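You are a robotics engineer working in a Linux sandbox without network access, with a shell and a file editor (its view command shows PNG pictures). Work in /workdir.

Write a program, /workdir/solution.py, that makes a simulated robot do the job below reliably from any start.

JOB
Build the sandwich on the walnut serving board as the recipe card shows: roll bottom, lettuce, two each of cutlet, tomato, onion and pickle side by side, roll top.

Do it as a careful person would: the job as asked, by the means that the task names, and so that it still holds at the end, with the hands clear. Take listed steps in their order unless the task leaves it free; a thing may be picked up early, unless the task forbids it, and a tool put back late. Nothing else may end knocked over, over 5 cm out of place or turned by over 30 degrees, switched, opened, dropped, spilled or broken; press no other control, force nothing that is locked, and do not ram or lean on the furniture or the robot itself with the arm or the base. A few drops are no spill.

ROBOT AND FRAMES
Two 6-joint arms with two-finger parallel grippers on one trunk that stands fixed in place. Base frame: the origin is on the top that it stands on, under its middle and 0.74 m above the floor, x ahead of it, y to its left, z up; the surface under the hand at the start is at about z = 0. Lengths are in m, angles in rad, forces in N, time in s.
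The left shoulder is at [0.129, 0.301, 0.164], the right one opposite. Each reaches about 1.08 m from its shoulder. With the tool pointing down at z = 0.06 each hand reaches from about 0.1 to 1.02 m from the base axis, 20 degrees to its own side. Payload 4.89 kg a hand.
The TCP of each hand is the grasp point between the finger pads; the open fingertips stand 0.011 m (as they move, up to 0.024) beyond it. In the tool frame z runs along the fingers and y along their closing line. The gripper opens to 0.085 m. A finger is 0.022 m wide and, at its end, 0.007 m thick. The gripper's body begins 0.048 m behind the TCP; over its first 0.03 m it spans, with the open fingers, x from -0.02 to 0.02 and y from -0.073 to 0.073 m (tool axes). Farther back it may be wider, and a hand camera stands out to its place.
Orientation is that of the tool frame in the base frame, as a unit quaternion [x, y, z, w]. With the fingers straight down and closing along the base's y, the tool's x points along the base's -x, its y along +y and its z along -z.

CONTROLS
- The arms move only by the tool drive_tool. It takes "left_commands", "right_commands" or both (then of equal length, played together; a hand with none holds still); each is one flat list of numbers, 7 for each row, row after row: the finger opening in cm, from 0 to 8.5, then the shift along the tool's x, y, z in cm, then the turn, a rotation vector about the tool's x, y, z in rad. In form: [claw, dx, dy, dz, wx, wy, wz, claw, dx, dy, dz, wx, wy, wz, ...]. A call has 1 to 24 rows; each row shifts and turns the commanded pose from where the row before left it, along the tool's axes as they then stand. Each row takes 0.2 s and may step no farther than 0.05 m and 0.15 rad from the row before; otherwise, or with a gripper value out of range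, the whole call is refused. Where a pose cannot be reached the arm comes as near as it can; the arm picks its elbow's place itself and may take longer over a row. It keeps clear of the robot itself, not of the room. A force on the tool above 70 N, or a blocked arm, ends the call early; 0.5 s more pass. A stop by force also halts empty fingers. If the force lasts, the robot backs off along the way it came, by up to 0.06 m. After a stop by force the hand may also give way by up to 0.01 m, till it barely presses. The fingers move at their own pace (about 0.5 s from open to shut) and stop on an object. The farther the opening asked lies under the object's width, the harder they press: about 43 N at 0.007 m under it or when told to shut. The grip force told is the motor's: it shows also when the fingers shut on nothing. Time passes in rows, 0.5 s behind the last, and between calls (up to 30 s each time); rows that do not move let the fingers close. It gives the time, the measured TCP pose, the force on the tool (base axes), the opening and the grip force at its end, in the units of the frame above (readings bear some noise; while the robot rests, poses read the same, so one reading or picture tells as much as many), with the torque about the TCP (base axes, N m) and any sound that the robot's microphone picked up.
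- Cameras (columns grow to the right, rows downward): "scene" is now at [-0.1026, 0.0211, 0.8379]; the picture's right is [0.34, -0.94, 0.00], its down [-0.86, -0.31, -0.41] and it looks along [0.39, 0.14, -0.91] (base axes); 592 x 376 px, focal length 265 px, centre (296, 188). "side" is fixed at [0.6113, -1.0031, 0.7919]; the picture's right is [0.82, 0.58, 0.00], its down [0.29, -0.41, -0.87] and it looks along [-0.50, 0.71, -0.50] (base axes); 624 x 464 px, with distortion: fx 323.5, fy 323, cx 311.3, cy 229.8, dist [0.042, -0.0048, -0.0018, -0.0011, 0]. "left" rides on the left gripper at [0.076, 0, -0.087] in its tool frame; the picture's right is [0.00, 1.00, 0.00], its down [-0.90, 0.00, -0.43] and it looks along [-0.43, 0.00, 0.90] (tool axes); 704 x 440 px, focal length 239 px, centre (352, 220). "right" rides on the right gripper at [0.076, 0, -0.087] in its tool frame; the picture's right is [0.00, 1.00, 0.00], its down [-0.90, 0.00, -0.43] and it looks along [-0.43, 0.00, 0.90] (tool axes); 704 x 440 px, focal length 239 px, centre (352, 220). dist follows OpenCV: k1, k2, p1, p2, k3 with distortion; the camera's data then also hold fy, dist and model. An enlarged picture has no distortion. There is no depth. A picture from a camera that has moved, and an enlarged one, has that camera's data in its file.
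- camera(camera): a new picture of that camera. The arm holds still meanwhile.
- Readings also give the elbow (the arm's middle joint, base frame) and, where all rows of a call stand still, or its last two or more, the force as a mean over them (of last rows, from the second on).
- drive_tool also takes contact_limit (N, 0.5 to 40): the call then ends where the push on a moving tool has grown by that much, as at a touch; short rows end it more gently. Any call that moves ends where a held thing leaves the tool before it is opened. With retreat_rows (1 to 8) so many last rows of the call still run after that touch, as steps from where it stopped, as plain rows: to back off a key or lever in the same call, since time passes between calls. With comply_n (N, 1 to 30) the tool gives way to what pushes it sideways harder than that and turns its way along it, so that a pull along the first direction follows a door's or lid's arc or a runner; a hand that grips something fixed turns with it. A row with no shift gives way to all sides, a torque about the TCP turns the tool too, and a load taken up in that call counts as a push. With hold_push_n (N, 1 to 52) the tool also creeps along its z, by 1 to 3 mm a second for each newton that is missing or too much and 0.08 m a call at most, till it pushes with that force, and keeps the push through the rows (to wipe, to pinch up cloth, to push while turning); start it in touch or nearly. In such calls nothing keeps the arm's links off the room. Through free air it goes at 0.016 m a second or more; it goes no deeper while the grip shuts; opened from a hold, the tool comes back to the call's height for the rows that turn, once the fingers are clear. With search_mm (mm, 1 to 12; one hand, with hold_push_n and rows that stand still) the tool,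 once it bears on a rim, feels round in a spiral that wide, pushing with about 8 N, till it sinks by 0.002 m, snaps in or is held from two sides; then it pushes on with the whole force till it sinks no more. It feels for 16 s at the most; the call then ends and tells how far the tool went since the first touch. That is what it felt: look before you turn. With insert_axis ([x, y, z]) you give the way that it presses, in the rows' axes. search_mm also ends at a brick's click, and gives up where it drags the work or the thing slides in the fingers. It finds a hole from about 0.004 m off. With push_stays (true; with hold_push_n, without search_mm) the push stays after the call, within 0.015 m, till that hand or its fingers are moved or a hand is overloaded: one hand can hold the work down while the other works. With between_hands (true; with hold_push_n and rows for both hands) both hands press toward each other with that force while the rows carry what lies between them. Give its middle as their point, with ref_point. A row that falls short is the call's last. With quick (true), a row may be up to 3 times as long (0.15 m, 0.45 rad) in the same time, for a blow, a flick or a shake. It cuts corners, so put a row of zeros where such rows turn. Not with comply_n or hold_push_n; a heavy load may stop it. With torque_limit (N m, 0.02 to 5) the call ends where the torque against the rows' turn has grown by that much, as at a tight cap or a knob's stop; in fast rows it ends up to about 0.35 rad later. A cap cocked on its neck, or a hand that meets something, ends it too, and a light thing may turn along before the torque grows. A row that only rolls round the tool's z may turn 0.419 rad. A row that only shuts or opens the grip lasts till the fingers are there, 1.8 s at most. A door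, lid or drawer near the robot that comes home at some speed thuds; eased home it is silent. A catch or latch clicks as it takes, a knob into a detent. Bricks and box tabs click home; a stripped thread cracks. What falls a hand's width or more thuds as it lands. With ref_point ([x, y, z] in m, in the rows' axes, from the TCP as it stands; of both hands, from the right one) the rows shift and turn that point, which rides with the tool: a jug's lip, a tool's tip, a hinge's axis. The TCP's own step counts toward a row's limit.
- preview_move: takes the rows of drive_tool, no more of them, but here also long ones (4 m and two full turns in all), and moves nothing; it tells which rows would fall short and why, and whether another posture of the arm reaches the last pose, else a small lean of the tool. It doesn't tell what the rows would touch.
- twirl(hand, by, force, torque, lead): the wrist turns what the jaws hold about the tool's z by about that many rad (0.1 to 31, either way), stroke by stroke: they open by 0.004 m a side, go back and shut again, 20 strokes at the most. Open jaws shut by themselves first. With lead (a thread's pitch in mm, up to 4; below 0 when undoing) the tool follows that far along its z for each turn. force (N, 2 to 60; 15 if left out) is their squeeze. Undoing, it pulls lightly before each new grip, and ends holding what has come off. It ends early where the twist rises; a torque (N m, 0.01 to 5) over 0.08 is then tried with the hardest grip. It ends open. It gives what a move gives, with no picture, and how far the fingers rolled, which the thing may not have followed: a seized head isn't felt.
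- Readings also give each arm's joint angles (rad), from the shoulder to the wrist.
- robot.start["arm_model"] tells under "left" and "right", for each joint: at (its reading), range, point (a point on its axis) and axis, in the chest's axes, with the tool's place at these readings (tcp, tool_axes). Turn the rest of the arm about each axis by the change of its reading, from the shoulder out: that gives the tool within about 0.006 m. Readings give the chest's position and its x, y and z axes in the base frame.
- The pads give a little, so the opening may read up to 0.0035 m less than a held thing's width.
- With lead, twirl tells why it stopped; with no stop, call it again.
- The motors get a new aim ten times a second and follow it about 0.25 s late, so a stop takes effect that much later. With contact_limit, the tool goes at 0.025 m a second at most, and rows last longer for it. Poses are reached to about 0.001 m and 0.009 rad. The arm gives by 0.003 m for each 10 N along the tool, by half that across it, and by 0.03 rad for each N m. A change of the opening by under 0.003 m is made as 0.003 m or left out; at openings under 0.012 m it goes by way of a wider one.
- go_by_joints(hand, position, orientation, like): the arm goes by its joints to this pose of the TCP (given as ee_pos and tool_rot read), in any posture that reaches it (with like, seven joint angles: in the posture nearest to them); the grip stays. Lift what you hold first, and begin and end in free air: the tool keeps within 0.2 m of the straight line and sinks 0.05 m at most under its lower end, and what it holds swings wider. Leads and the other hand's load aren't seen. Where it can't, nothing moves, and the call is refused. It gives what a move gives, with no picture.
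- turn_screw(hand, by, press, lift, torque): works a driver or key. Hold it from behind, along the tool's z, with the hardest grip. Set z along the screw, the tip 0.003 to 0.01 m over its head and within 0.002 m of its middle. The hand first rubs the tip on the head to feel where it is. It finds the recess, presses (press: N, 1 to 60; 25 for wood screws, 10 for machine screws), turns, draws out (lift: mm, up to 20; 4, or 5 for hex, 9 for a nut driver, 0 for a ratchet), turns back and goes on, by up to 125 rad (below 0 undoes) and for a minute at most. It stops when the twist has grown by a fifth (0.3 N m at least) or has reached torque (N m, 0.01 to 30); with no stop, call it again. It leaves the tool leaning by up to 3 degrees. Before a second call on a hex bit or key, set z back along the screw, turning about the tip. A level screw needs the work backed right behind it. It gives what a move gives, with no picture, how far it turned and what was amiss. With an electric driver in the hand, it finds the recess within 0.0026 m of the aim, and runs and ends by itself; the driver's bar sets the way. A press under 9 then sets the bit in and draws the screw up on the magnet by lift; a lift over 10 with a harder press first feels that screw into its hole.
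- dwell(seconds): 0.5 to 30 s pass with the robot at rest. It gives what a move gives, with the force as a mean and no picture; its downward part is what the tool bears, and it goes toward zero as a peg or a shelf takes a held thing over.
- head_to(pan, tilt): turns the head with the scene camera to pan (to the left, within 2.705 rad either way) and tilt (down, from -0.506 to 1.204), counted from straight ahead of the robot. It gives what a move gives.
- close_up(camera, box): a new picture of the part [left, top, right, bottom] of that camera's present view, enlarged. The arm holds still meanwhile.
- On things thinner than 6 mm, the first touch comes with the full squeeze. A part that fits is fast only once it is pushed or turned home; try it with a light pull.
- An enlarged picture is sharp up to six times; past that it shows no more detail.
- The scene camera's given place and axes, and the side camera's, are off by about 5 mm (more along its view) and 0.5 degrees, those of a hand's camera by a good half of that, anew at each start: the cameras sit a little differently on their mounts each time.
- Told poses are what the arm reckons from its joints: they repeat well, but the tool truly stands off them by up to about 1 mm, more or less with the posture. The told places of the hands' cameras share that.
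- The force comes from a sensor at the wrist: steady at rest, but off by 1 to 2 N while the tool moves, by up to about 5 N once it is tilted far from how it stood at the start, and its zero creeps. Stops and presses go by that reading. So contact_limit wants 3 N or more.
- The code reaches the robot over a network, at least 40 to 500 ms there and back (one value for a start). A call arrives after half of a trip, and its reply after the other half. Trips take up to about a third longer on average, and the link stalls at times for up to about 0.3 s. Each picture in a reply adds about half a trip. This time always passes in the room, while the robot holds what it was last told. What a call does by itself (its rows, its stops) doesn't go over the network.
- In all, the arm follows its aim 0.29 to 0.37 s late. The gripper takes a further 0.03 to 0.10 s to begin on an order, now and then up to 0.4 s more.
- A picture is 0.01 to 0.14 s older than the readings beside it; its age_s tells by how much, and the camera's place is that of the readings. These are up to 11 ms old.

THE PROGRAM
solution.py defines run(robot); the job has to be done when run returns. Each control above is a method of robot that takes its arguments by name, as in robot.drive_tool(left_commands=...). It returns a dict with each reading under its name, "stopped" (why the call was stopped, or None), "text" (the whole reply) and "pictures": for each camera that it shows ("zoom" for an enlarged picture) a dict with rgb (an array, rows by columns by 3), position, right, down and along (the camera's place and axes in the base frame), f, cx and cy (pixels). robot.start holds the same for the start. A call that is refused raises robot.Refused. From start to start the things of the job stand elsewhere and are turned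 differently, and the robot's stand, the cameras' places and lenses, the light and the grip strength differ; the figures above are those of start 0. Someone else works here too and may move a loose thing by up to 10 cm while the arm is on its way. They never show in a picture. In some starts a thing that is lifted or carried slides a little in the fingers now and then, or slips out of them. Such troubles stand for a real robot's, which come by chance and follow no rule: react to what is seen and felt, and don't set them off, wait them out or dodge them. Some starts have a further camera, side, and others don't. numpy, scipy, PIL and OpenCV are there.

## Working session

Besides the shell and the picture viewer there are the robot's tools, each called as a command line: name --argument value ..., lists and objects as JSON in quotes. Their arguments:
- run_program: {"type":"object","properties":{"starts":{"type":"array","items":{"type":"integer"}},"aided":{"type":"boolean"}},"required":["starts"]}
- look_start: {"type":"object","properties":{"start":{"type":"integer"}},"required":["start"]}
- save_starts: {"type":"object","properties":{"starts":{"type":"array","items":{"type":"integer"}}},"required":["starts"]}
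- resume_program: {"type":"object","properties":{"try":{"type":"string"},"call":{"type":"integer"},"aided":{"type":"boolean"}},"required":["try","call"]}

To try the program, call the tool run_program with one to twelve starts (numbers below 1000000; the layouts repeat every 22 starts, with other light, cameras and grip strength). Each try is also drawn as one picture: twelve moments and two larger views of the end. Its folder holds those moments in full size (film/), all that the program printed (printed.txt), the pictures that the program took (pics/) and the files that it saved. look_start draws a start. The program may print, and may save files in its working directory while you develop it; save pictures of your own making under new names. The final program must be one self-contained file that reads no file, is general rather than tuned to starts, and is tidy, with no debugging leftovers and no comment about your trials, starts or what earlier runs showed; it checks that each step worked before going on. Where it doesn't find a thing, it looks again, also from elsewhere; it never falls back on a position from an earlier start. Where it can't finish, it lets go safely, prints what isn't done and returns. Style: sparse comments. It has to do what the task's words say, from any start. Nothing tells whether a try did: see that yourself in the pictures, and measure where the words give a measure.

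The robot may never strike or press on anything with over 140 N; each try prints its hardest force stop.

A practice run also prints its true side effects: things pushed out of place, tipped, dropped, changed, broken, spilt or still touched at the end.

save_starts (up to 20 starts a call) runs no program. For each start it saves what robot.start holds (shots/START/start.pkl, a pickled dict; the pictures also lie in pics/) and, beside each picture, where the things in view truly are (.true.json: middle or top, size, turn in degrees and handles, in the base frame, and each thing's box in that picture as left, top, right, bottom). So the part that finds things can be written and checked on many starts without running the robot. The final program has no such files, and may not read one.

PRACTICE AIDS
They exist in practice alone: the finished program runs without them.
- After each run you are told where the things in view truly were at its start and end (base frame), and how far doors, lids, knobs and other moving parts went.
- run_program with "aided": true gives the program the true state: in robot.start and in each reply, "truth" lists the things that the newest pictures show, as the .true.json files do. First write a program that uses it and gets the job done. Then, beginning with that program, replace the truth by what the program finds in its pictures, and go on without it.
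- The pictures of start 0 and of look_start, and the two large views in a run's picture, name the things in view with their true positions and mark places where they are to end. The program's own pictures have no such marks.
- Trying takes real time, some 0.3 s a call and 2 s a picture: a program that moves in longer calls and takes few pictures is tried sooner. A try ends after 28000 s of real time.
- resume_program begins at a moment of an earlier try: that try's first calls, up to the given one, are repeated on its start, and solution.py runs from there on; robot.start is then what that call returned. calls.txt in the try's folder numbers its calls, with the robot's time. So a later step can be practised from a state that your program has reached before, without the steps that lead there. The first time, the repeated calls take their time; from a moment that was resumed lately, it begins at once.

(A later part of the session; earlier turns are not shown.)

```bash
cd /workdir; cat src/f_cook.py | head -330
```

```text
class Cook:
    """Builds the sandwich layer by layer, checking each piece in pictures before it takes the next."""

    def __init__(self, robot):
        self.arms = [Arm(robot, "left"), Arm(robot, "right")]
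        self.card = self.board = None
        self.axis = level(0, 0, 0)      # the sandwich in the board's frame
        self.layers = []                # the kinds of the finished layers
        self.filled = []                # the places taken in the layer being laid
        self.laid = set()               # the places of that layer where a piece was let go
        self.tried = []                 # the grasps that failed in that layer
        self.sightings = []
        self.hemmed_in = None           # a piece from which something kept the fingers
        self.fallen = None              # the kind of which a piece may have fallen and stand on edge
        self.leaf_is_bent = False
        self.setbacks = self.misfits = self.doubts = 0

    @property
    def height(self):
        return BOARD.height + sum(kind.height for kind in self.layers)

    def slot(self, kind, offset):
        place = self.board.pose @ self.axis @ level(offset, 0, 0)
        return Piece(kind, place.at_height(self.height + kind.height / 2))

    def stack(self):
        """Corner points of a hull round the sandwich so far."""
        top = self.height + max([piece.kind.height for piece in self.filled], default=0.0)
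        corners = [box((-0.095, 0.095), (-0.04, 0.04), (BOARD.height, min(top, 0.04))), box((-0.09, 0.09), (-0.03, 0.03), [top])]
        return (self.board.pose @ self.axis).at_height(0).apply(np.vstack(corners))

    def from_stack(self, points):
        """How far the points lie beside and above the sandwich."""
        local = np.abs((self.board.pose @ self.axis).inverse().apply(points)[:, :2]) - [0.095, 0.04]
        return np.linalg.norm(np.maximum(local, 0), axis=1), points[:, 2] - self.stack()[:, 2].max()

    # Moving

    def is_clear(self, pose, opening, margin=0.012):
        bulk = pose.apply(hand_bulk(opening))
        if self.board and np.max(self.from_stack(bulk), axis=0).min() < margin:
            return False
        points = np.vstack([bulk, pose.apply(tip_corners(opening))])
        return bulk[:, 2].min() > 0.028 and (self.card is None or self.card.gap(points) > margin)

    def floor(self, arm, xy):
        """The least height at which the hand may travel over this place."""
        if self.board is None:
            return 0.36 if self.card is None else 0.16
        hang, radius = 0.035, 0.08
        if arm.load:
            hang += arm.load.kind.sag
            radius = max(radius, arm.load.kind.length / 2 + 0.02)
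        beside, above = self.from_stack(np.array([[*xy, 0.0]]))
        return hang + max(0.042 if arm.load else 0.06, 0.008 - above[0] - 0.5 * max(0.0, beside[0] - radius))

    def route(self, arm, goal, beyond=()):
        """A way to the goal that the arm can go and that clears the card, or None."""
        def floor(xy):
            return self.floor(arm, xy)

        middle = Pose(np.array([0.33, (arm.pose.p[1] + goal.p[1]) / 2, max(arm.pose.p[2], goal.p[2])]), goal.R)
        plans = [([], [arm.pose, goal]), ([], [arm.pose, middle, goal])]
        if self.is_tight(arm.pose):
            back = self.way_back(arm)
            plans.append((back, [back[-1], goal]))
        for lead, stops in plans:
            way = lead + [pose for a, b in zip(stops, stops[1:]) for pose in arm.sweep(a, b, floor)]
            if self.clears_card(arm, way) and arm.reaches(way + list(beyond)):
                return way
        return None

    def is_tight(self, pose):
        """Whether the hand is close to the robot's mast or to an arm's base."""
        return min(apart(pose.p, place) for place in [(0, 0)] + [arm.base for arm in self.arms]) < 0.28

    def way_back(self, arm):
        """The way by which the hand came into a tight place, backwards."""
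        way = []
        for pose in arm.trail[::-1]:
            pose = pose.at_height(max(pose.p[2], self.floor(arm, pose.p[:2])))
            if not way or not pose.is_near(way[-1], 0.04, 0.2):
                way.append(pose)
            if len(way) > 8 or not self.is_tight(pose):
                break
        return way

    def clears_card(self, arm, way):
        if self.card is None:
            return True
        points = np.vstack([hand_bulk(arm.opening), tip_corners(arm.opening)] + ([arm.load.points] if arm.load else []))
        least = min(0.012, self.card.gap(arm.pose.apply(points)) - 0.002)
        return all(self.card.gap(pose.apply(points)) > least for pose in arm.rows(way, 0.1))

    def go(self, arm, goal):
        way = self.route(arm, goal)
        if way is None:
            raise Trouble(f"the {arm.side} arm has no way to where it is needed")
        self.travel(arm, way)

    @staticmethod
    def travel(arm, way):
        stop = arm.follow(way)
        if stop:
            raise Trouble(f"the {arm.side} arm was stopped: {stop}")

    def park(self, arm, ahead=False):
        """Puts the arm aside, or high ahead of its base, which turns its shoulder the other way."""
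        goal = hand_down(0.40, 0.286 * arm.sign, 0.64) if ahead else hand_down(0.16, 0.76 * arm.sign, 0.36, 1.2 * arm.sign)
        if np.linalg.norm(arm.pose.p - goal.p) < 0.01:
            return
        other = self.other(arm)
        if arm is not self.arm and apart(other.pose.p, arm.base) < 0.45:
            xy = [0.33, 0.05 * other.sign]
            self.go(other, Pose(np.array([*xy, self.floor(other, xy)]), other.pose.R))
        self.go(arm, goal)

    def other(self, arm):
        return self.arms[arm is self.arms[0]]

    def use(self, arm, other_ahead=False):
        self.park(self.other(arm), other_ahead)
        self.arm = arm
        return arm

    def parkings(self, arm, point):
        """Whether to park the other arm ahead: first not, then so, where its shoulder may be in the way."""
        return (False, True) if apart(point, self.other(arm).base) < 0.35 else (False,)

    def arms_for(self, point):
        """The arms in the order in which they suit this place; the one at work has a head start."""
        return sorted(self.arms, key=lambda arm: apart(point, arm.base) - 0.25 * (arm is self.arm))

    # Looking

    def surveys(self, arms):
        """Pictures of the whole table, then of the corners that the arms hide in those."""
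        for x, y, z, yaw in ((0.27, 0.33, 0.45, 0.0), (0.20, 0.13, 0.30, -1.0), (0.37, 0.42, 0.28, 0.0), (0.28, 0.66, 0.32, 0.8)):
            for arm in arms:
                goal = hand_down(x, y * arm.sign, z, yaw * arm.sign)
                if self.card is None and z < 0.4:
                    goal = goal.at_height(0.4)
                way = self.route(self.use(arm), goal)
                if way:
                    self.travel(arm, way)
                    yield arm.look()

    def remember(self, piece):
        known = [old for old in self.sightings if old.kind is piece.kind and apart(old.pose.p, piece.pose.p) < 0.03]
        if piece.score > 0.45 and all(piece.score > old.score for old in known):
            self.sightings = [old for old in self.sightings if old not in known] + [piece]

    def note(self, view):
        """Remembers the loose food that a picture of the table shows."""
        without = [self.card.points] + ([self.stack()] if self.layers else [])
        for kind in FOODS:
            if kind not in self.layers:
                for piece in spot(view, kind, 0.7 * kind.height + 0.005, TABLE, without, kind is self.fallen):
                    self.remember(piece)

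    def look_pair(self, piece, enlarge=True):
        """Two pictures of the piece from a little apart; from another side after each doubt."""
        height = 0.19 if piece.kind is BOARD else 0.13
        for arm in self.arms_for(piece.pose.p):
            out = piece.pose.p[:2] - self.use(arm).base
            inward = np.arcsin(np.clip((0.26 - np.linalg.norm(out)) / (height + WRIST_TO_TCP), 0.0, 0.5))
            swings = np.roll([0.0, 0.6, -0.6, 1.2, -1.2], -self.doubts)
            for pitch, swing in product((inward, inward + 0.2 if inward else -0.3), swings):
                about = level(*piece.pose.p, np.arctan2(out[1], out[0]) + swing) @ leaning(0, pitch)
                first, second = sorted((about @ hand_down(0.04, side, height) for side in (-0.045, 0.045)),
                                       key=lambda pose: apart(pose.p, arm.pose.p))
                if all(arm.strain(pose) < np.inf and self.is_clear(pose, FULL_OPENING) for pose in (first, second)):
                    way = self.route(arm, first, [second])
                    if way:
                        views = []
                        for leg in (way, [second]):
                            self.travel(arm, leg)
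                            views.append(arm.look(piece if enlarge else None))
                        return views
        raise Trouble(f"neither arm can get a look at the {piece.kind.name}")

    def look_past_glare(self, piece, views):
        """A further picture from round about the piece, away from the first of the views, which has the worst glare."""
        arm = self.arm
        about = Pose(piece.pose.p, views[-1].tool.R @ DOWN)
        poses = [about @ leaning(roll, pitch) @ about.inverse() @ view.tool
                 for view in views for roll, pitch in ((0.4, 0), (-0.4, 0), (0, 0.4), (0, -0.4))]
        for pose in sorted(poses, key=lambda pose: pose.tilt / 8 - np.linalg.norm(pose.p - views[0].tool.p)):
            if (min(np.linalg.norm(pose.p - view.tool.p) for view in views) > 0.045 and pose.tilt < 0.7
                    and arm.strain(pose) < np.inf and self.is_clear(pose, FULL_OPENING)):
                way = self.route(arm, pose)
                if way:
                    self.travel(arm, way)
                    return arm.look(piece)
        return None

    def inspect(self, guess, without):
        """The exact pose of the piece near the guess, or None, and the two pictures that show it best."""
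        def clarity(view):
            return found[view].score if found[view] else 0.0

        steep = guess.kind is self.fallen
        found = {view: spot_near(view, guess, without, steep) for view in self.look_pair(guess)}
        views = sorted(found, key=clarity)
        while guess.kind.is_round and len(views) < 4 and found[views[-1]] and clarity(views[-2]) < 0.7:
            view = self.look_past_glare(found[views[-1]], views)
            if view is None:
                break
            found[view] = spot_near(view, guess, without, steep)
            views = sorted(found, key=clarity)
        views = views[-2:]
        return measure([found[view] for view in views], views, without, steep) if found[views[0]] else None, views

    def get_bearings(self):
        for arm in self.arms:
            self.park(arm)
        views = []
        for view in self.surveys(self.arms[::-1]):
            views.append(view)
            self.card = find_card(views) if len(views) > 1 else None
            if self.card:
                break
        else:
            raise Trouble("the recipe card wasn't found")
        for view in views:
            self.note(view)
        self.find_board(views[::-1])

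    def find_board(self, views=()):
        for view in chain(views, self.surveys(self.arms_for(self.arm.pose.p))):
            for guess in spot(view, BOARD, 0.012, TABLE, [self.card.points]):
                board, _ = self.inspect(guess, [self.card.points])
                if board:
                    turned = self.board is not None and abs(wrap(board.pose.yaw - self.board.pose.yaw)) > np.pi / 2
                    self.board = replace(board, pose=board.pose @ level(0, 0, 0, np.pi * turned))
                    return
        raise Trouble("the serving board wasn't found")

    def see_board(self, views, without=()):
        """The board as these pictures show it; its score is low if it isn't where it was."""
        return fit_outline(self.board, views, [0.005, 0.005, 0, 0, 0, 0.03], [self.stack(), *without])

    def find(self, kind):
        """A loose piece of this kind, measured from close by, and the pictures of it. Strays on the board come first."""
        for view in chain([None], self.surveys(self.arms_for(self.arm.pose.p))):
            if view:
                self.note(view)
            for guess in sorted((piece for piece in self.sightings if piece.kind is kind), reverse=True,
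                                key=lambda piece: piece.score + self.board.covers(piece.pose.p, 0.02)):
                self.sightings.remove(guess)
                piece, views = self.inspect(guess, [self.card.points] + [piece.points for piece in self.filled])
                if piece:
                    return piece, views
                self.doubts += 1
        raise Trouble(f"no loose {kind.name} was found")

    # Handling

    def effort(self, arm, grasp, slot):
        """How ill a grasp suits this arm, which is to carry the piece to the slot."""
        tried = sum(grasp.pose.is_near(old.pose, 0.03, 0.7) for old in self.tried)
        crowded = sum(max(0.0, 0.35 - apart(point, self.other(arm).base)) for point in (grasp.pose.p, slot.pose.p))
        return grasp.cost + arm.strain(grasp.pose) + 0.4 * tried + 0.6 * (arm is not self.arm) + 8 * crowded

    def approach(self, piece, options, back, slot):
        """Brings a hand to so far back from the best of the grasps that an arm can reach with room to spare."""
        options = [grasp for grasp in options if self.is_clear(grasp.pose, grasp.opening, 0.006)]
        efforts = {arm: {grasp: self.effort(arm, grasp, slot) for grasp in options} for arm in self.arms}
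        arms = sorted(self.arms, key=lambda arm: min(efforts[arm].values(), default=0.0))
        for limit, arm in product((3.0, 10.0), arms):
            choice = sorted((grasp for grasp in options if efforts[arm][grasp] < limit), key=efforts[arm].get)
            toward = np.append(self.other(arm).base - piece.pose.p[:2], 0.0)
            room = [yawed(side) @ toward * 0.006 / np.linalg.norm(toward) + UP * z for side, z in ((1, 0), (-1, 0), (-1, 0.07), (1, 0.07))]
            for other_ahead, grasp in product(self.parkings(arm, piece.pose.p), choice[:int(7 * limit)]):
                beyond = [grasp.pose.shifted(by) for by in [grasp.pull] + room]
                way = self.route(self.use(arm, other_ahead), grasp.pose.shifted(back), beyond)
                if way:
                    arm.opening = grasp.opening
                    self.travel(arm, way)
                    return arm, grasp
        raise Trouble(f"neither arm reaches the {piece.kind.name}")

    def pick(self, piece, views, slot):
        kind, normal = piece.kind, piece.pose.R[:, 2]
        back = normal * (kind.height + 0.014 + max(0.0, -kind.tips))
        try:
            arm, grasp = self.approach(piece, grasps(piece, views), back, slot)
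        except Trouble:
            self.hemmed_in = piece if self.setbacks else None
            raise
        self.tried.append(grasp)
        freedom = [0.002, 0.002, 0, 0, 0, 0.0 if kind.is_round else 0.02]
        seen = fit_outline(piece, [arm.look()], freedom, reaches=(0.008, 0.004, 0.003))
        if seen.score < 0.4 or seen.miss(piece) > 0.006:
            raise Trouble(f"the {kind.name} is no longer where it was")
        goal = seen.pose @ piece.pose.inverse() @ grasp.pose
        self.travel(arm, [goal.shifted(normal * ((arm.pose.p - goal.p) @ normal - 0.006))])
        short = arm.feel_down(goal)
        if short is not None:
            if short > 0.004:
                self.hemmed_in = piece
                raise Trouble(f"a finger met something beside the {kind.name}")
            self.travel(arm, [arm.pose.shifted(normal * 0.002)])
        arm.grip(kind, BENT_EDGE if kind is LETTUCE and self.leaf_is_bent else 0.0)
        self.leaf_is_bent |= kind is LETTUCE
        self.lift(arm, seen)

    def gather(self, leaf, slot):
        """Takes a leaf that lies too flat for its edges to be gripped by pushing it together into a fold."""
        options = [Grasp(leaf.pose @ hand_down(0, 0, fingertip(FULL_OPENING) - 0.005, flip), FULL_OPENING, 0.0)
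                   for flip in (0, np.pi)]
        arm, grasp = self.approach(leaf, options, UP * 0.015, slot)
        if not 0.002 < (arm.feel_down(grasp.pose) or 0.0) < 0.008:
            self.hemmed_in = leaf
            raise Trouble(f"the fingers found no footing beside the {leaf.kind.name}")
        arm.slide_shut(0.019)
        self.lift(arm, leaf)

    def lift(self, arm, piece):
        arm.load = replace(piece, pose=arm.pose.inverse() @ piece.pose)
        arm.taken_at = arm.pose
        self.carry(arm, [arm.pose.shifted(piece.pose.R[:, 2] * (0.02 + piece.kind.sag))], 0.05)

    def want_of_room(self, point):
        """How much too near to the sandwich, the card or the robot a piece at this point lies."""
        points = np.array([point])
        gaps = [self.from_stack(points)[0][0] - 0.07, self.card.gap(points) - 0.1, apart(point, (0, 0)) - 0.2]
        return -sum(min(0.0, gap) for gap in gaps + [apart(point, arm.base) - 0.22 for arm in self.arms])
```

```bash
cd /workdir; cat src/f_cook.py | tail -n +331
```

```text
    def free(self, piece, views, slot):
        """Slides a piece gently away from what it leans on or lies against."""
        self.hemmed_in, leans = None, piece.pose.tilt > 0.2
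        costs = {poke: poke.cost + 25 * self.want_of_room(piece.pose.p + poke.pull)
                 for poke in (shoves if leans else drags)(piece, views)}
        options = [replace(poke, cost=cost - min(costs.values())) for poke, cost in costs.items()]
        arm, poke = self.approach(piece, options, UP * 0.04, slot)
        self.tried.append(poke)
        self.travel(arm, [poke.pose.shifted(UP * (0.025 if leans else 0.01))])
        touched = arm.feel_down(poke.pose.shifted(UP * (0.0 if leans else -0.006)), 0.004) is not None
        if leans:
            arm.shove(poke.pull, 0.002 * touched)
        elif touched:
            arm.drag(poke.pull)
        self.release(arm)
        self.remember(replace(piece, pose=piece.pose.shifted(0.7 * poke.pull)))

    def carry(self, arm, way, speed=0.12):
        stop = arm.follow(way, speed)
        if stop or arm.grip_force < 0.4 * arm.load.kind.hold:
            self.check_load(arm)
        return not stop

    def check_load(self, arm):
        """Finds the held piece in a picture. Returns that picture."""
        kind, view = arm.load.kind, arm.look()
        held = replace(arm.load, pose=view.tool @ arm.load.pose)
        between = view.share(kind.looks)[view.covered([held.pose.apply(kind.surface * [0.5, 0.6, 1])])]
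        if not (np.mean(between > 0.5) > 0.2 if kind is LETTUCE else arm.holds_with(0.25)):
            arm.load = None
            raise Trouble(f"the {kind.name} slipped from the fingers")
        if not kind.sag:
            freedom = [0.003, 0.003, 0.001, 0.03, 0.03, 0.0] if kind.is_round else [0.005, 0.001, 0.001, 0.02, 0.05, 0.02]
            held = fit_outline(held, [view], freedom)
            if held.score > 0.5:
                arm.load = replace(held, pose=view.tool.inverse() @ held.pose)
        return view

    def hand_for(self, arm, place):
        """The hand's pose that sets its load down on the place, with the fingertips above what is beneath."""
        pose = place @ arm.load.pose.inverse()
        lowest = pose.apply(tip_corners(arm.opening))[:, 2].min()
        return pose.shifted(UP * max(0.001, self.height + 0.0015 - lowest))

    def way_to_slot(self, arm, offset):
        """A way that carries the load to over its place, and the turn that the load has there."""
        kind = arm.load.kind
        slot = self.slot(kind, offset).pose
        spins = np.linspace(0, 2 * np.pi, 16 if kind.is_round else 2, endpoint=False)
        goals = [(spin, self.hand_for(arm, slot @ level(0, 0, 0, spin))) for spin in spins]
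        goals.sort(key=lambda goal: arm.strain(goal[1]) + 0.1 * abs(arm.attitude(goal[1])[0] - arm.attitude(arm.pose)[0])
                   + 0.4 * abs(goal[1].R[:, 1] @ slot.R[:, 0]))
        for other_ahead, (spin, goal) in product(self.parkings(arm, slot.p), goals):
            if arm.strain(goal) < np.inf and self.is_clear(goal, kind.width + 0.016, 0.003):
                way = self.route(self.use(arm, other_ahead), goal.shifted(UP * (0.018 + kind.sag)), [goal])
                if way:
                    return way, spin
        raise Trouble(f"the {arm.side} arm can't bring the {kind.name} to its place")

    def bring(self, arm, offset):
        for _ in range(5):
            way, spin = self.way_to_slot(arm, offset)
            if self.carry(arm, way):
                return spin
        raise Trouble(f"the {arm.side} arm was stopped on its way to the board")

    def place(self, offset):
        arm = self.arm
        kind = arm.load.kind
        spin = self.bring(arm, offset)
        view = self.check_load(arm)
        if self.see_board([view], [view.tool.apply(arm.load.points)]).score < 0.6:
            raise Trouble("the board is no longer where it was")
        goal = self.hand_for(arm, self.slot(kind, offset).pose @ level(0, 0, 0, spin))
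        self.carry(arm, [goal.shifted(UP * (0.014 + kind.sag))], 0.05)
        arm.feel_down(goal)
        self.release(arm)
        self.laid.add(offset)
        self.tried = []

    def release(self, arm):
        if arm.load:
            arm.set_opening(arm.load.kind.width + 0.016)
            arm.load = None
        elif arm.opening < FULL_OPENING:
            arm.set_opening(arm.opening + 0.01)
        arm.follow([arm.pose.shifted(UP * 0.04)], 0.08)
        arm.opening = FULL_OPENING

    def let_go(self):
        """Puts a piece that is still held back where it was taken, and lifts the hand clear."""
        arm = self.arm
        if arm.load:
            way = self.route(arm, arm.taken_at.shifted(UP * 0.02))
            if way and not arm.follow(way, 0.12):
                arm.feel_down(arm.taken_at)
            else:
                arm.feel_down(arm.pose.at_height(arm.taken_at.p[2]))
        self.release(arm)

    # Building

    def lies_well(self, piece, offset):
        slot = self.slot(piece.kind, offset)
        play = piece.kind.play * min(2.0, 1 + 0.25 * self.misfits)
        return piece.score > 0.5 and piece.miss(slot) < play and abs(piece.pose.p[2] - slot.pose.p[2]) < 0.006

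    def is_caught(self, piece):
        """Whether the piece leans too far sideways to be gripped unharmed, or leaves the fingers no room."""
        return (not piece.kind.is_round and abs(piece.pose.R[2, 1]) > 0.24
                or self.hemmed_in is not None and apart(self.hemmed_in.pose.p, piece.pose.p) < 0.015)

    def check_layer(self, kind, offsets):
        """Looks at the sandwich. Returns the places of this layer that are still to be filled, and the pictures."""
        views = self.look_pair(self.slot(kind, 0.0), enlarge=False)
        board = self.see_board(views)
        if board.score > 0.82:
            self.board = board
        else:
            self.find_board(views)
            views = self.look_pair(self.slot(kind, 0.0), enlarge=False)
        self.filled, empty = [], []
        for offset in offsets:
            piece = fit_outline(self.slot(kind, offset), views, [0.01, 0.01, 0.005, 0.1, 0.1, 0.0 if kind.is_round else 0.1])
            if self.lies_well(piece, offset) and any(is_its_colour(piece, view) for view in views):
                self.filled.append(piece)
            else:
                empty.append(offset)
        for offset in self.laid.intersection(empty):
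            self.remember(replace(self.slot(kind, offset), score=1.0))
            self.misfits += 1
        self.laid.difference_update(empty)
        return empty, views

    def note_strays(self, kind, views):
        """Remembers the pieces that lie on the board or the sandwich, but not in their places."""
        plan = Plan.round_about(self.board.pose.p, 0.2)
        without = [self.card.points] + [piece.points for piece in self.filled]
        for view, z in product(views, (self.height, BOARD.height)):
            for piece in spot(view, kind, z + kind.height / 2, plan, without, kind is self.fallen):
                if self.board.covers(piece.pose.p, 0.02):
                    self.remember(piece)

    def lay(self, kind, offsets):
        empty, self.setbacks, self.misfits, self.doubts = list(offsets), 0, 0, 0
        while empty:
            if self.setbacks > 11:
                raise Trouble(f"the {kind.name} couldn't be laid")
            piece, views = self.find(kind)
            offset = min(empty, key=lambda offset: apart(self.slot(kind, offset).pose.p, piece.pose.p))
            if self.lies_well(piece, offset):
                self.filled.append(piece)
                self.laid.add(offset)
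                empty.remove(offset)
                continue
            slot = self.slot(kind, offset)
            try:
                if self.is_caught(piece):
                    self.setbacks += 1
                    self.free(piece, views, slot)
                    continue
                if kind is LETTUCE and piece.pose.p[2] < 0.015:
                    self.gather(piece, slot)
                else:
                    self.pick(piece, views, slot)
                self.place(offset)
            except Trouble as trouble:
                print(f"Trying again: {trouble}.")
                self.let_go()
                self.remember(piece)
            to_do = len(empty)
            empty, views = self.check_layer(kind, offsets)
            if len(empty) >= to_do:
                self.setbacks += 1
                self.doubts += 1
                self.fallen = kind if offsets is PAIR else None
            if empty:
                self.note_strays(kind, views)
        if kind is ROLL_BOTTOM:
            roll = self.board.pose.inverse() @ self.filled[0].pose
            self.axis = level(*roll.p[:2], 0, roll.yaw)
        self.layers.append(kind)
        self.filled, self.laid = [], set()

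    def build(self):
        self.get_bearings()
        for kind, offsets in RECIPE:
            self.lay(kind, offsets)

    def stand_back(self):
        if self.arm.load:
            self.let_go()
        for arm in self.arms_for(self.arm.pose.p):
            self.park(arm)


def run(robot):
    cook = Cook(robot)
    for step in (cook.build, cook.stand_back):
        try:
            step()
        except (Trouble, robot.Refused) as trouble:
            print(f"Stopped: {trouble}.")
    missing = [kind.name for kind, _ in RECIPE if kind not in cook.layers]
    print("Not done: " + ", ".join(missing) + "." if missing else "The sandwich is built.")
```

```bash
cd /workdir; cat src/c_view.py src/c_vision.py; cat dev/mk.sh dev/harness.py dev/drop.py dev/exp9.py dev/ed.py dev/lg.sh dev/touch.py
```

```text
TABLE_COLOUR = np.array([99.0, 114.0, 103.0], np.float32)


def sample(image, pixels, outside=np.nan):
    flat = pixels.reshape(-1, 2)
    return ndimage.map_coordinates(image, flat.T[::-1], float, order=1, cval=outside).reshape(pixels.shape[:-1])


def tints(rgb):
    """Warmth, greenness and brightness of colours."""
    r, g, b = np.moveaxis(np.log(np.asarray(rgb, np.float32) + 12), -1, 0)
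    return np.stack([r - b, g - (r + b) / 2, (r + g + b) / 3], axis=-1)


def table_gain(rgb):
    """The factors that bring the table's green to its standard colour, or None where it doesn't show."""
    pixels = cv2.blur(rgb, (3, 3))[::3, ::3].reshape(-1, 3)
    tint = tints(pixels)[:, :2]
    middle = tints(TABLE_COLOUR)[:2]
    for spread in ((0.2, 0.05), (0.15, 0.04), (0.12, 0.03)):
        near = np.linalg.norm((tint - middle) / spread, axis=1) < 1
        if near.sum() < 500:
            return None
        middle = np.median(tint[near], axis=0)
    return (TABLE_COLOUR / np.median(pixels[near], axis=0)).astype(np.float32)


def told_place(picture):
    axes = np.column_stack([picture["right"], picture["down"], picture["along"]])
    return Pose(np.array(picture["position"]), Rotation.from_matrix(axes).as_matrix())


class View:
    """A hand camera's picture. seat: the camera's told place on the tool; mount: how far it sits off that."""

    def __init__(self, picture, seat, mount, opening, gain):
        self.tool = told_place(picture) @ seat.inverse()
        self.camera = told_place(picture) @ Pose(mount, np.eye(3))
        self.opening = opening
        self.f = picture["f"]
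        self.centre = np.array([picture["cx"], picture["cy"]]) - 0.5
        self.rgb = cv2.GaussianBlur(picture["rgb"].astype(np.float32), (0, 0), 0.7) * gain
        self.grey = self.rgb.mean(axis=2)
        self.hidden = self.covered(self.tool.apply(part) for part in hand_parts(opening))

    @cached_property
    def colours(self):
        """How well each pixel matches each colour of the palette."""
        tint = np.moveaxis(tints(self.rgb) / TINT_SPREAD, -1, 0).copy()
        likeness = {name: sum((1 + ((tint - swatch[:, None, None]) ** 2).sum(axis=0) / 8) ** -6
                              for swatch in tints(swatches) / TINT_SPREAD) for name, swatches in PALETTE.items()}
        total = sum(likeness.values())
        return {name: value / total for name, value in likeness.items()}

    def pixels(self, local):
        return self.f * local[..., :2] / np.maximum(local[..., 2:], 1e-3) + self.centre

    def project(self, points):
        return self.pixels(self.camera.inverse().apply(points))

    def scale(self, point):
        """Pixels for each metre at this point."""
        return self.f / max(self.camera.inverse().apply(point)[2], 0.02)

    def covered(self, bodies):
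        """The pixels that convex bodies cover, each given by its points."""
        mask = np.zeros(self.grey.shape, np.uint8)
        for body in bodies:
            local = self.camera.inverse().apply(body)
            if local[:, 2].max() > 0.01:
                cv2.fillConvexPoly(mask, cv2.convexHull(np.clip(self.pixels(local), -2e4, 2e4).astype(np.int32)), 1)
        return ndimage.binary_dilation(mask, iterations=2)

    def share(self, looks, gain=1.0, without=()):
        image = sum(min(1.0, gain * weight) * self.colours[name] for name, weight in looks.items())
        return np.where(self.hidden | self.covered(without), np.nan, image)


def mount_error(view):
    """How far the camera sits off the view's place for it, from the edges of the dark finger pads."""
    tip = fingertip(view.opening)
    points, outward = [], []
    for y in (-view.opening / 2, view.opening / 2):
        for z in np.linspace(tip - 0.030, tip - 0.006, 12):
            points += [[-FINGER_HALF_WIDTH, y, z], [FINGER_HALF_WIDTH, y + np.sign(y) * PAD_THICKNESS, z]]
            outward += [[-1, 0, 0], [1, 0, 0]]
        for x in np.linspace(-0.006, 0.006, 10):
            points.append([x, y, tip])
            outward.append([0, 0, 1])
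    tool = view.camera.inverse() @ view.tool
    local = tool.apply(points)

    def drift(direction):
        return view.pixels(local + 1e-3 * np.array(direction) @ tool.R.T) - view.pixels(local)

    normal = drift(np.cross(outward, [0, 1, 0]))[:, ::-1] * [1, -1]
    normal *= (np.sign((drift(outward) * normal).sum(axis=1)) / np.linalg.norm(normal, axis=1))[:, None]
    grey = view.grey
    pad = np.percentile(grey[-60:], 25)
    best = np.zeros(3)
    for step, reach, gap in ((0.0015, 11, 2.5), (0.0005, 4, 1.2), (0.00015, 4, 0.8)):
        shifts = best + step * (np.indices([2 * reach + 1] * 3).reshape(3, -1).T - reach)
        edge = view.pixels(local - shifts[:, None])
        outer, inner = sample(grey, edge + gap * normal, pad), sample(grey, edge - gap * normal, pad)
        if gap > 2:
            score = np.clip((outer - inner) / (inner + 5), -0.3, 0.6) - 0.2 * np.clip(inner / pad - 1.5, 0, 2)
        else:
            edge = view.pixels(local - best)
            contrast = sample(grey, edge + 3 * normal, pad) - sample(grey, edge - 3 * normal, pad)
            score = (outer - inner) / np.maximum(contrast, 15)
        best = shifts[score.mean(axis=1).argmax()]
    return best


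@dataclass(frozen=True, eq=False)
class Piece:
    kind: Kind
    pose: Pose
    score: float = 0.0

    def covers(self, point, margin=0.0):
        local = self.pose.inverse().apply(point)[..., :2] / (np.array([self.kind.length, self.kind.width]) / 2 + margin)
        return np.linalg.norm(local, self.kind.squareness, axis=-1) < 1

    @property
    def points(self):
        return self.pose.apply(self.kind.surface)

    def miss(self, other):
        """How far its middle or its ends lie from the other's."""
        swing = 0.0 if self.kind.is_round else wrap(self.pose.yaw - other.pose.yaw, np.pi) * self.kind.length / 2
        x, y, _ = other.pose.inverse().apply(self.pose.p)
        return np.hypot(x, abs(y) + 0.7 * abs(swing))


class Card:
    """The recipe card: a wedge whose foot is the y axis of its pose and that leans back along x."""
    HALF_WIDTH, HEIGHT, DEPTH, LEAN = 0.21, 0.265, 0.193, 0.53

    def __init__(self, pose):
        self.pose = pose
        self.points = pose.apply([[x, y, z] for y in (-self.HALF_WIDTH - 0.015, self.HALF_WIDTH + 0.015) for x, z in (
            (0, 0), (self.DEPTH, 0), (self.DEPTH, self.HEIGHT + 0.01), (self.LEAN * self.HEIGHT, self.HEIGHT + 0.01))])

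    def gap(self, points):
        x, y, z = self.pose.inverse().apply(points).T
        face = (self.LEAN * z - x) / np.hypot(1, self.LEAN)
        return np.max([face, np.abs(y) - self.HALF_WIDTH - 0.01, z - self.HEIGHT - 0.01], axis=0).min()


class Plan:
    """A grid on a level plane, to see pictures as from straight above."""

    def __init__(self, low, high, cell):
        self.cell = cell
        self.xy = np.stack(np.meshgrid(*(np.arange(a, b, cell) for a, b in zip(low, high)), indexing="ij"), axis=-1)

    @classmethod
    def round_about(cls, point, radius):
        return cls(point[:2] - radius, point[:2] + radius, radius / 55)

    def at(self, z):
        return np.dstack([self.xy, np.full(self.xy.shape[:2], z)])

    def stencil(self, radius):
        steps = np.arange(-np.ceil(radius / self.cell), np.ceil(radius / self.cell) + 1) * self.cell
        return np.stack(np.meshgrid(steps, steps, [0.0], indexing="ij"), axis=-1)[:, :, 0]


def stencil_mean(drawing, stencil, least_seen):
    """The drawing's mean under the stencil at each place; what is unseen beyond a share counts as 0."""
    weights = (stencil / stencil.sum()).astype(np.float32)
    total, seen = (cv2.filter2D(image.astype(np.float32), -1, weights, borderType=cv2.BORDER_CONSTANT)
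                   for image in (np.nan_to_num(drawing), np.isfinite(drawing)))
    return total / np.maximum(seen, least_seen)


TABLE = Plan((-0.12, -0.82), (0.76, 0.88), 0.004)
SUPPORTS = {"table": 0.0, "white": 0.006, "walnut": BOARD.height}
LEAF_ON_DISH = 0.019


def find_card(views):
    """The card's foot is a straight edge of its width with the table before and beside it."""
    def fused(looks):
        drawings = np.array([sample(view.share(looks), view.project(TABLE.at(0.0))) for view in views])
        seen = np.isfinite(drawings).sum(axis=0)
        return np.where(seen > 0, np.nansum(drawings, axis=0) / np.maximum(seen, 1), np.nan)

    paper, green = fused({"white": 1, "other": 0.8}), fused({"table": 1})
    stencil = TABLE.stencil(Card.HALF_WIDTH + 0.04)
    best, card = 1.5, None
    for yaw in np.radians(np.arange(-40, 40.1, 1.0)):
        x, y, _ = np.moveaxis(stencil @ yawed(yaw), -1, 0)
        along, behind, before = np.abs(y) < Card.HALF_WIDTH, (x > 0) & (x < 0.016), (x < 0) & (x > -0.016)
        beside = behind & ~along & (np.abs(y) < Card.HALF_WIDTH + 0.03)
        score = (stencil_mean(paper, along & behind, 0.8) + stencil_mean(green, along & before, 0.8)
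                 + 0.3 * stencil_mean(green, beside, 0.5))
        at = np.unravel_index(score.argmax(), score.shape)
        if score[at] > best:
            best, card = score[at], Card(level(*TABLE.xy[at], 0.0, yaw))
    return card


def spot(view, kind, z, plan, without=(), steep=False):
    """Rough places at this height where the picture shows this kind's colour and shape, the best first."""
    places = plan.at(z)
    drawing = sample(view.share(kind.looks, without=without), view.project(places))
    stencil = plan.stencil(np.hypot(kind.length, kind.width) / 2 + 0.02)
    shapes = [Piece(form, level(0, 0, 0, yaw)) for form in [kind] + [kind.on_edge] * steep
              for yaw in np.linspace(0, np.pi, 1 if form.is_round else 24, endpoint=False)]
    scores = []
    for shape in shapes:
        ring = shape.covers(stencil, 0.016) & ~shape.covers(stencil, 0.005)
        inside = stencil_mean(drawing, shape.covers(stencil, -0.002), 0.4 if kind is BOARD else 0.85)
        scores.append(inside - stencil_mean(drawing, ring, 0.3))
    score, best = np.max(scores, axis=0), np.argmax(scores, axis=0)
    found = []
    while score.max() > 0.4 and len(found) < 4:
        at = np.unravel_index(score.argmax(), score.shape)
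        found.append(Piece(kind, shapes[best[at]].pose.shifted(places[at]), score[at]))
        score[found[-1].covers(places, 0.4 * kind.width)] = 0
    return found


def spot_near(view, guess, without=(), steep=False):
    """The place nearest to the guess where the picture shows such a piece, or None."""
    plan = Plan.round_about(guess.pose.p, guess.kind.length / 2 + 0.06)
    return min(spot(view, guess.kind, guess.pose.p[2], plan, without, steep), default=None,
               key=lambda piece: apart(piece.pose.p, guess.pose.p))


def is_its_colour(piece, view):
    """Whether the piece looks more like its kind than like any other food of a similar size."""
    def likeness(kind):
        shares = view.share(kind.looks)[view.covered([piece.points])]
        return np.nansum(shares) / max(np.isfinite(shares).sum(), 1)

    rivals = [kind for kind in FOODS if kind is not piece.kind and 0.75 < kind.length / piece.kind.length < 1.35]
    return likeness(piece.kind) > max([0.3] + [likeness(kind) for kind in rivals])


def outline_edges(view, image, piece, reach):
    """Points of the piece's outline, their pixels and normals, and how many pixels out its edge is seen."""
    surface = piece.kind.surface
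    pixels = view.project(piece.points)
    ring = ConvexHull(pixels).vertices
    ring = np.append(ring, ring[0])
    sides = np.diff(pixels[ring], axis=0)
    marks = np.concatenate([[0], np.cumsum(np.linalg.norm(np.diff(surface[ring], axis=0), axis=1))])
    at = (np.arange(96) + 0.5) / 96 * marks[-1]
    points = np.column_stack([np.interp(at, marks, column) for column in surface[ring].T])
    normals = sides[np.searchsorted(marks, at) - 1][:, ::-1] * [1, -1]
    normals /= np.linalg.norm(normals, axis=1, keepdims=True)
    middle = view.project(piece.pose.apply(points))
    reach = max(3.0, reach * view.scale(piece.pose.p))
    steps = np.arange(-reach - 3, reach + 3.01, 0.25)
    profile = sample(image, middle[:, None] + steps[:, None] * normals[:, None])
    kernel = -np.arange(-12, 13) * np.exp(-np.arange(-12, 13) ** 2 / 60)
    drop = np.nan_to_num(ndimage.correlate1d(profile, kernel / kernel[:12].sum(), axis=1)[:, 12:-12])
    visible = np.isfinite(profile[:, np.abs(steps) <= 3]).all(axis=1)
    steps = steps[12:-12]
    best = (drop * (1 - 0.4 * (steps / reach) ** 2)).argmax(axis=1)
    offsets = np.where(drop[np.arange(len(best)), best] > 0.25, steps[best], np.nan)
    return points[visible], middle[visible], normals[visible], offsets[visible]


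def nudge(pose, by):
    return pose @ Pose(np.array(by[:3], float), turn(by[3:6]))


def fit_outline(piece, views, freedom, without=(), reaches=(0.012, 0.006, 0.003, 0.002)):
    """Fits the piece's outline to the pictures. freedom: how far it may shift and turn in its own axes."""
    images = [view.share(piece.kind.looks, 2.0, without) for view in views]
    start, freedom, change = piece.pose, np.append(freedom, 0.001), np.zeros(7)

    def misses(change):
        pose = nudge(start, change * freedom)
        return change[6] * freedom[6] + np.concatenate([
            (((view.project(pose.apply(points)) - middle) * normals).sum(axis=1) - offsets) / view.scale(start.p)
            for view, (points, middle, normals, offsets) in zip(views, edges)])

    def cost(change):
        miss = np.nan_to_num(misses(change)) / (reach / 4)
        return np.append(np.sign(miss) * np.sqrt(np.log1p(miss ** 2)), 0.7 * change)

    for reach in reaches:
        edges = [outline_edges(view, image, piece, reach) for view, image in zip(views, images)]
        change = least_squares(cost, change, max_nfev=15).x
        piece = replace(piece, pose=nudge(start, change * freedom))
    miss = np.abs(misses(change))
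    return replace(piece, score=(miss < 0.002).sum() / max(len(miss), 20 * len(views)))


def fit_face(piece, views):
    """Height and tilt of the piece's top face, from where its pattern lies in two pictures."""
    kind = piece.kind
    half = np.array([kind.length, kind.width]) / 2
    face = Plan(-half, half, kind.width / 70).at(kind.height / 2)
    inside = Piece(kind, level(0, 0, 0)).covers(face, -0.0025 - kind.profile[-1][1])
    across = np.cross(views[1].camera.p - views[0].camera.p, UP)
    across /= np.linalg.norm(across)
    top = Pose(UP * kind.height / 2, np.eye(3))
    flat = level(*(piece.pose @ top).p, piece.pose.yaw)

    def moved(change):
        return nudge(flat, [0, 0, change[0] * 0.001, change[1] * 0.03, change[2] * 0.03, 0]) @ top.inverse()

    def pattern(view, points):
        grey = np.log(sample(view.grey, view.project(points), 0.0) + 5) * inside
        fine, coarse = (cv2.GaussianBlur(grey, (0, 0), size)[inside] / cv2.GaussianBlur(inside * 1.0, (0, 0), size)[inside]
                        for size in (blur, 3 * blur))
        detail = np.tanh((fine - coarse) / max(np.std(fine - coarse), 1e-6))
        return detail / max(np.linalg.norm(detail), 1e-6)

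    def difference(change):
        points, slip = moved(change).apply(face), across * change[3] * 0.0002
        return np.append(pattern(views[0], points + slip) - pattern(views[1], points - slip), 0.01 * change)

    def mismatch(change):
        return np.sum(difference(change) ** 2)

    slopes = range(-12, 13, 6)
    lean = lean_of(flat.R.T @ piece.pose.R[:, 2])[:2] / 0.03
    leans = [*product(slopes, slopes), *(share * lean for share in (0.7, 0.85, 1.0))]
    changes = [np.array([z, a, b, 0.0]) for z, (a, b) in product((-3, 0, 3), leans)]
    for blur, count in ((2.0, 5), (0.8, 3)):
        changes += [least_squares(difference, change, max_nfev=12).x for change in sorted(changes, key=mismatch)[:count]]
    best = min(changes, key=mismatch)
    return replace(piece, pose=moved(best)) if mismatch(best) < 0.55 else piece


def triangulate(views, points):
    """The point nearest to the lines from each camera through its point."""
    rays = [(point - view.camera.p) / np.linalg.norm(point - view.camera.p) for view, point in zip(views, points)]
    across = [np.eye(3) - np.outer(ray, ray) for ray in rays]
    return np.linalg.solve(sum(across), sum(matrix @ view.camera.p for matrix, view in zip(across, views)))


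def settled(piece, views):
    """The piece without the small tilts and heights that only come from measuring."""
    kind, pose = piece.kind, piece.pose
    flat = pose.tilt < 0.1 or kind is LETTUCE
    for colour, z in SUPPORTS.items():
        ring = level(*pose.p[:2], z, pose.yaw).apply(np.pad(kind.outline(-0.008), ((0, 0), (0, 1))))
        shares = np.concatenate([sample(view.share({colour: 1}, without=[piece.points]), view.project(ring)) for view in views])
        share = (shares > 0.5).sum() / max(np.isfinite(shares).sum(), 1)
        over = pose.p[2] - kind.height / 2 - z
        if z == 0 and (kind is BOARD or over < 0.002) or abs(over) < 0.0025 * (flat and share > 0.15) + 0.005 * (share > 0.93):
            return replace(piece, pose=level(*pose.p[:2], z + kind.height / 2, pose.yaw))
    if kind is LETTUCE and abs(pose.p[2] - LEAF_ON_DISH) < 0.008:
        pose = pose.at_height(LEAF_ON_DISH)
    return replace(piece, pose=level(*pose.p, pose.yaw)) if flat else piece


def fit_leaning(piece, views, without):
    """The best fit of the outline from many steep attitudes."""
    freedom = [0.02, 0.02, 0.02, 0.4, 0.4, 0.0 if piece.kind.is_round else 0.3]
    fits = []
    for tilt, way in product((0.7, 1.25), np.arange(8) * np.pi / 4):
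        start = replace(piece, pose=piece.pose @ leaning(tilt * np.cos(way), tilt * np.sin(way)))
        fits.append(fit_outline(start, views, freedom, without))
    best = fit_outline(max(fits, key=lambda fit: fit.score), views, freedom, without)
    return best if best.pose.R[2, 2] > 0 else replace(best, pose=best.pose @ leaning(np.pi, 0))


def measure(found, views, without=(), steep=False):
    """The exact pose of a piece that was spotted in two pictures, or None if they don't agree."""
    kind, spin = found[0].kind, 0.0 if found[0].kind.is_round else 0.3
    rough = Piece(kind, Pose(triangulate(views, [piece.pose.p for piece in found]), found[0].pose.R))
    piece = fit_outline(rough, views, [0.02, 0.02, 0.02, 0.3, 0.3, spin], without)
    if steep and piece.score < 0.85:
        piece = max(piece, fit_leaning(rough, views, without), key=lambda fit: fit.score - 0.05 * fit.pose.tilt)
    if piece.score < 0.5 or not -0.005 < piece.pose.p[2] < 0.12 or not any(is_its_colour(piece, view) for view in views):
        return None
    if piece.pose.tilt > 0.9:
        return piece
    piece = settled(piece if kind in (BOARD, LETTUCE) else fit_face(piece, views), views)
    return fit_outline(piece, views, [0.003, 0.003, 0, 0, 0, 0.1 * spin], without, reaches=(0.003, 0.002))


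#!/bin/sh
cd /workdir; cat src/[a-z]_*.py $@ > solution.py; python3 -m pyflakes solution.py 2>/dev/null; python3 -c "import solution"; wc -l solution.py


# ---------------- development harness ----------------
import pickle, time, traceback
_real_run = run
_S = dict(truth={}, clock=0, n=0, views=[], events=[])
_f = open('log.txt', 'w')
def _log(*a):
    _f.write('%6.1f ' % _S['clock'] + ' '.join(str(x) for x in a) + '\n'); _f.flush()
_print = print
def print(*a):
    _print('%.0f' % _S['clock'], *a); _log('PRINT', *a)
_TN = {'cutlet': 'fried cutlet', 'onion slice': 'red onion slice', 'serving board': 'walnut serving board'}
def _truth(piece):
    ts = [t for t in _S['truth'] if t['name'] == _TN.get(piece.kind.name, piece.kind.name)]
    return min(ts, key=lambda t: np.linalg.norm(np.array(t['centre']) - piece.pose.p)) if ts else None
def _d(piece):
    if piece is None: return 'None'
    s = '%s %s yaw %.0f tilt %.1f q %.2f' % (piece.kind.name, (piece.pose.p * 1000).round(), np.degrees(piece.pose.yaw), np.degrees(piece.pose.tilt), piece.score)
    t = _truth(piece)
    if t:
        s += ' | err %s' % ((piece.pose.p - t['centre']) * 1000).round(1)
        if 'yaw' in t:
            if not piece.kind.is_round: s += ' dyaw %.1f' % np.degrees(wrap(piece.pose.yaw - np.radians(t['yaw'] + 90 * (piece.kind is CUTLET)), np.pi))
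            s += ' true tilt %s' % t.get('tilt')
    return s
class _Robot:
    def __init__(s, r): s.r = r; s.start = r.start; s.Refused = r.Refused; s.calls = 0
    def __getattr__(s, name):
        def call(**k):
            s.calls += 1
            try: rep = getattr(s.r, name)(**k)
            except s.Refused as e:
                _log('REFUSED', name, e); raise
            _S['clock'] = rep.get('clock', _S['clock']); _S['rep'] = rep
            if name in ('camera', 'close_up'):
                _S['n'] += 1; _S['truth'] = rep.get('truth') or []
                for p in rep['pictures'].values(): p['_n'] = _S['n']
            if name == 'preview_move' and 'fall short' in rep['text']: _log('  preview:', rep['text'][:230].replace('\n', ' '))
            if 'hold_push_n' in k: _log('  push:', rep['text'][:200].replace('\n', ' | '))
            if rep.get('stopped'): _log('  STOP call', s.calls, rep['stopped'])
            if name == 'drive_tool' and ('sound' in rep['text'] or 'thud' in rep['text']): _log('  SOUND', [l for l in rep['text'].split('\n') if 'sound' in l or 'thud' in l])
            return rep
        return call
_vi = View.__init__
def _view_init(s, picture, seat, mount, opening, gain):
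    _vi(s, picture, seat, mount, opening, gain); s.n = picture.get('_n')
    _S['views'].append(dict(n=s.n, seat=(seat.p, seat.R), mount=mount, opening=opening, gain=gain, truth=_S['truth']))
View.__init__ = _view_init
def _pk(p): return None if p is None else (p.kind.name, p.pose.p, p.pose.R, p.score)
def _wrapf(name):
    f = globals()[name]
    def g(piece, views, *a, **k):
        r = f(piece, views, *a, **k)
        who = traceback.extract_stack()[-2].name
        if who == 'fit_leaning': return r
        _log('  ', name, 'in', who, [v.n for v in views], _d(r))
        _S['events'].append(dict(f=name, who=who, piece=_pk(piece[0] if isinstance(piece, list) else piece), views=[v.n for v in views], a=a, k=k, r=_pk(r)))
        return r
    globals()[name] = g
for _n in ('fit_outline', 'measure'): _wrapf(_n)
def _wrapm(cls, name, after=None):
    f = getattr(cls, name)
    def g(s, *a, **k):
        if not after: _log(name, 'call', _R.calls, *[getattr(x, 'name', getattr(x, 'side', '')) for x in a])
        r = f(s, *a, **k)
        if after: _log('  ', name, after(s, a, r))
        return r
    setattr(cls, name, g)
for _n in ('find', 'pick', 'free', 'gather', 'place', 'check_layer', 'let_go', 'stand_back'): _wrapm(Cook, _n)
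_wrapm(Cook, 'approach', lambda s, a, r: '%s open %.3f cost %.2f tool tilt %.0f twist %.2f at %s' % (r[0].side, r[1].opening, r[1].cost, np.degrees(r[1].pose.tilt), r[0].attitude(r[1].pose)[2], r[1].pose.p.round(4)))
_wrapm(Cook, 'carry', lambda s, a, r: '%s force %.2f width %.4f' % (r, a[0].grip_force, a[0].width))
_wrapm(Cook, 'check_layer', lambda s, a, r: 'empty %s misses %s' % (r[0], [float(round(min(p.miss(s.slot(a[0], o)) for o in a[1]) * 1000, 1)) for p in s.filled]))
_wrapm(Arm, 'feel_down', lambda s, a, r: 'touch %s off %s' % (r and round(r * 1000, 1), ((s.pose.p - a[0].p) * 1000).round(1)))
_wrapm(Arm, 'set_opening', lambda s, a, r: '%.4f -> %.4f force %.2f fz %.1f' % (s.opening, s.width, s.grip_force, _S['rep'][s.side + '_ft_force'][2]))
_wrapm(Arm, 'holds_with', lambda s, a, r: '%s %s last %.1f' % (a[0], r, s.grip_force))
_wrapm(Cook, 'look_past_glare', lambda s, a, r: r and 'view %d tilt %.2f' % (r.n, r.tool.tilt))
_sn = spot_near
def spot_near(view, guess, without=(), steep=False):
    r = _sn(view, guess, without, steep)
    if r is None or r.score < 0.7: _log('   spot_near', view.n, guess.kind.name, (guess.pose.p * 1000).round(), r and round(float(r.score), 2))
    return r
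def run(robot):
    global _R
    _R = _Robot(robot); t0 = time.time()
    if 'left' not in _R.start['pictures'] or 'right' not in _R.start['pictures']:
        _R.start = dict(_R.start, pictures={s: _R.camera(camera=s)['pictures'][s] for s in ('left', 'right')})
    try: _real_run(_R)
    except Exception:
        _print(traceback.format_exc()); _log(traceback.format_exc())
    _log('real', round(time.time() - t0), 'cpu', round(time.process_time()), 'calls', _R.calls)
    pickle.dump(dict(views=_S['views'], events=_S['events']), open('log.pkl', 'wb'))

# deliberate drops to exercise the recovery
import random
_rng = None
_DROP = dict(p=0.5, near=0.5)
_carry0 = Cook.bring
def _bring(s, arm, offset):
    global _rng
    if _rng is None: _rng = random.Random(repr(_R.start['left_ee_pos']) + repr(_R.start['pictures']['left']['f']) + repr(_R.start['pictures']['left']['position']))
    k = arm.load.kind
    if k in (CUTLET, TOMATO, ONION, PICKLE) and s.setbacks < 1 and _rng.random() < _DROP['p']:
        way, spin = s.way_to_slot(arm, offset)
        rows = arm.rows(way, 0.12)
        n = min(len(rows), _rng.randint(3, 22))
        if _rng.random() < _DROP['near']:
            d = s.from_stack(np.array([r.p for r in rows]))[0]; lim = _rng.uniform(0.0, 0.06)
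            n = min(len(rows), int(np.argmax(d <= lim)) + 3)
        while n > 24:
            arm.read(arm.robot.drive_tool(**arm.commands(rows[:12]))); rows = rows[12:]; n -= 12
        cmd = arm.commands(rows[:n])[arm.side + '_commands']
        for i in range(max(0, n - 3), n): cmd[7 * i] = (k.width + 0.006) * 100
        arm.read(arm.robot.drive_tool(**{arm.side + '_commands': cmd}))
        _log('DROP', k.name, 'row', n, 'of', len(rows), 'at', arm.pose.p.round(3), 'call', _R.calls)
        arm.load = None
        raise Trouble('TEST drop of the ' + k.name)
    return _carry0(s, arm, offset)
Cook.bring = _bring

def _exp(robot):
    c = Cook(robot); c.get_bearings(); c.lay(ROLL_BOTTOM, SINGLE)
    slot = c.slot(LETTUCE, 0.0)
    for sq, tips in ((0.021, -0.009), (0.025, -0.006), (0.03, -0.003)):
        leaf, views = c.find(LETTUCE)
        object.__setattr__(LETTUCE, 'squeeze', sq); object.__setattr__(LETTUCE, 'tips', tips)
        try:
            c.pick(leaf, views, slot); c.arm.look()
            print(sq, c.arm.width, c.arm.grip_force, [(t['name'], t['centre']) for t in _S['truth'] if 'lettuce' in t['name'] or 'dish' in t['name']])
            c.place(0.0); print(c.check_layer(LETTUCE, SINGLE)[0]); return
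        except Trouble as t:
            print(t); c.let_go(); c.remember(leaf)
_real_run = _exp
def edit(p,*pairs):
    s=open(p).read()
    for a,b in pairs:
        assert s.count(a)==1,(p,a,s.count(a))
        s=s.replace(a,b)
    open(p,'w').write(s)
def between(p,a,b,new):
    s=open(p).read(); i=s.index(a); j=s.index(b,i) if b else len(s); open(p,'w').write(s[:i]+new+s[j:])
#!/bin/sh
# run from to
awk -v a=$2 -v b=$3 '$1+0>=a && $1+0<=b' /workdir/runs/$1/log.txt | grep -v "in measure\|see_board.*q [01].[089]\|carry True" | sed 's/the commanded pose is now the measured one//; s/fit_outline in //; s/ hand would fall short//' | awk '{k=$2 $3} k==p && $2=="preview:" {n++; next} {if(n)print "      (+" n " previews)"; n=0; p=k; print}' | cut -c1-${4:-170}
import sys,glob,re
for d in sorted(sum([glob.glob('runs/'+a+'_*') for a in sys.argv[1:]],[])):
    try: L=open(d+'/log.txt').read().split('\n')
    except: continue
    cur=None; ph=''
    for l in L:
        m=re.search(r'^ *[\d.]+ (pick|place|find|free|gather|check_layer|let_go|stand_back) call',l)
        if m: ph=m.group(1)
        if 'approach' in l: op=re.search(r'open (\S+) cost (\S+) tool tilt (\d+)',l).groups()
        if 'in pick' in l: what=re.search(r'\] (\D+\[[^]]*\]).*?tilt (\S+)',l).groups()
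        m=re.search(r'feel_down touch ([\d.]+)',l)
        if m and ph=='pick': cur=[d[5:],what,op,m.group(1),0]
        if cur and 'holds_with' in l and 'False' in l: cur[4]+=1
        if cur and ('PRINT' in l or ph=='check_layer'): print(*cur,l.split('PRINT')[1][15:50] if 'PRINT' in l else 'ok'); cur=None
```

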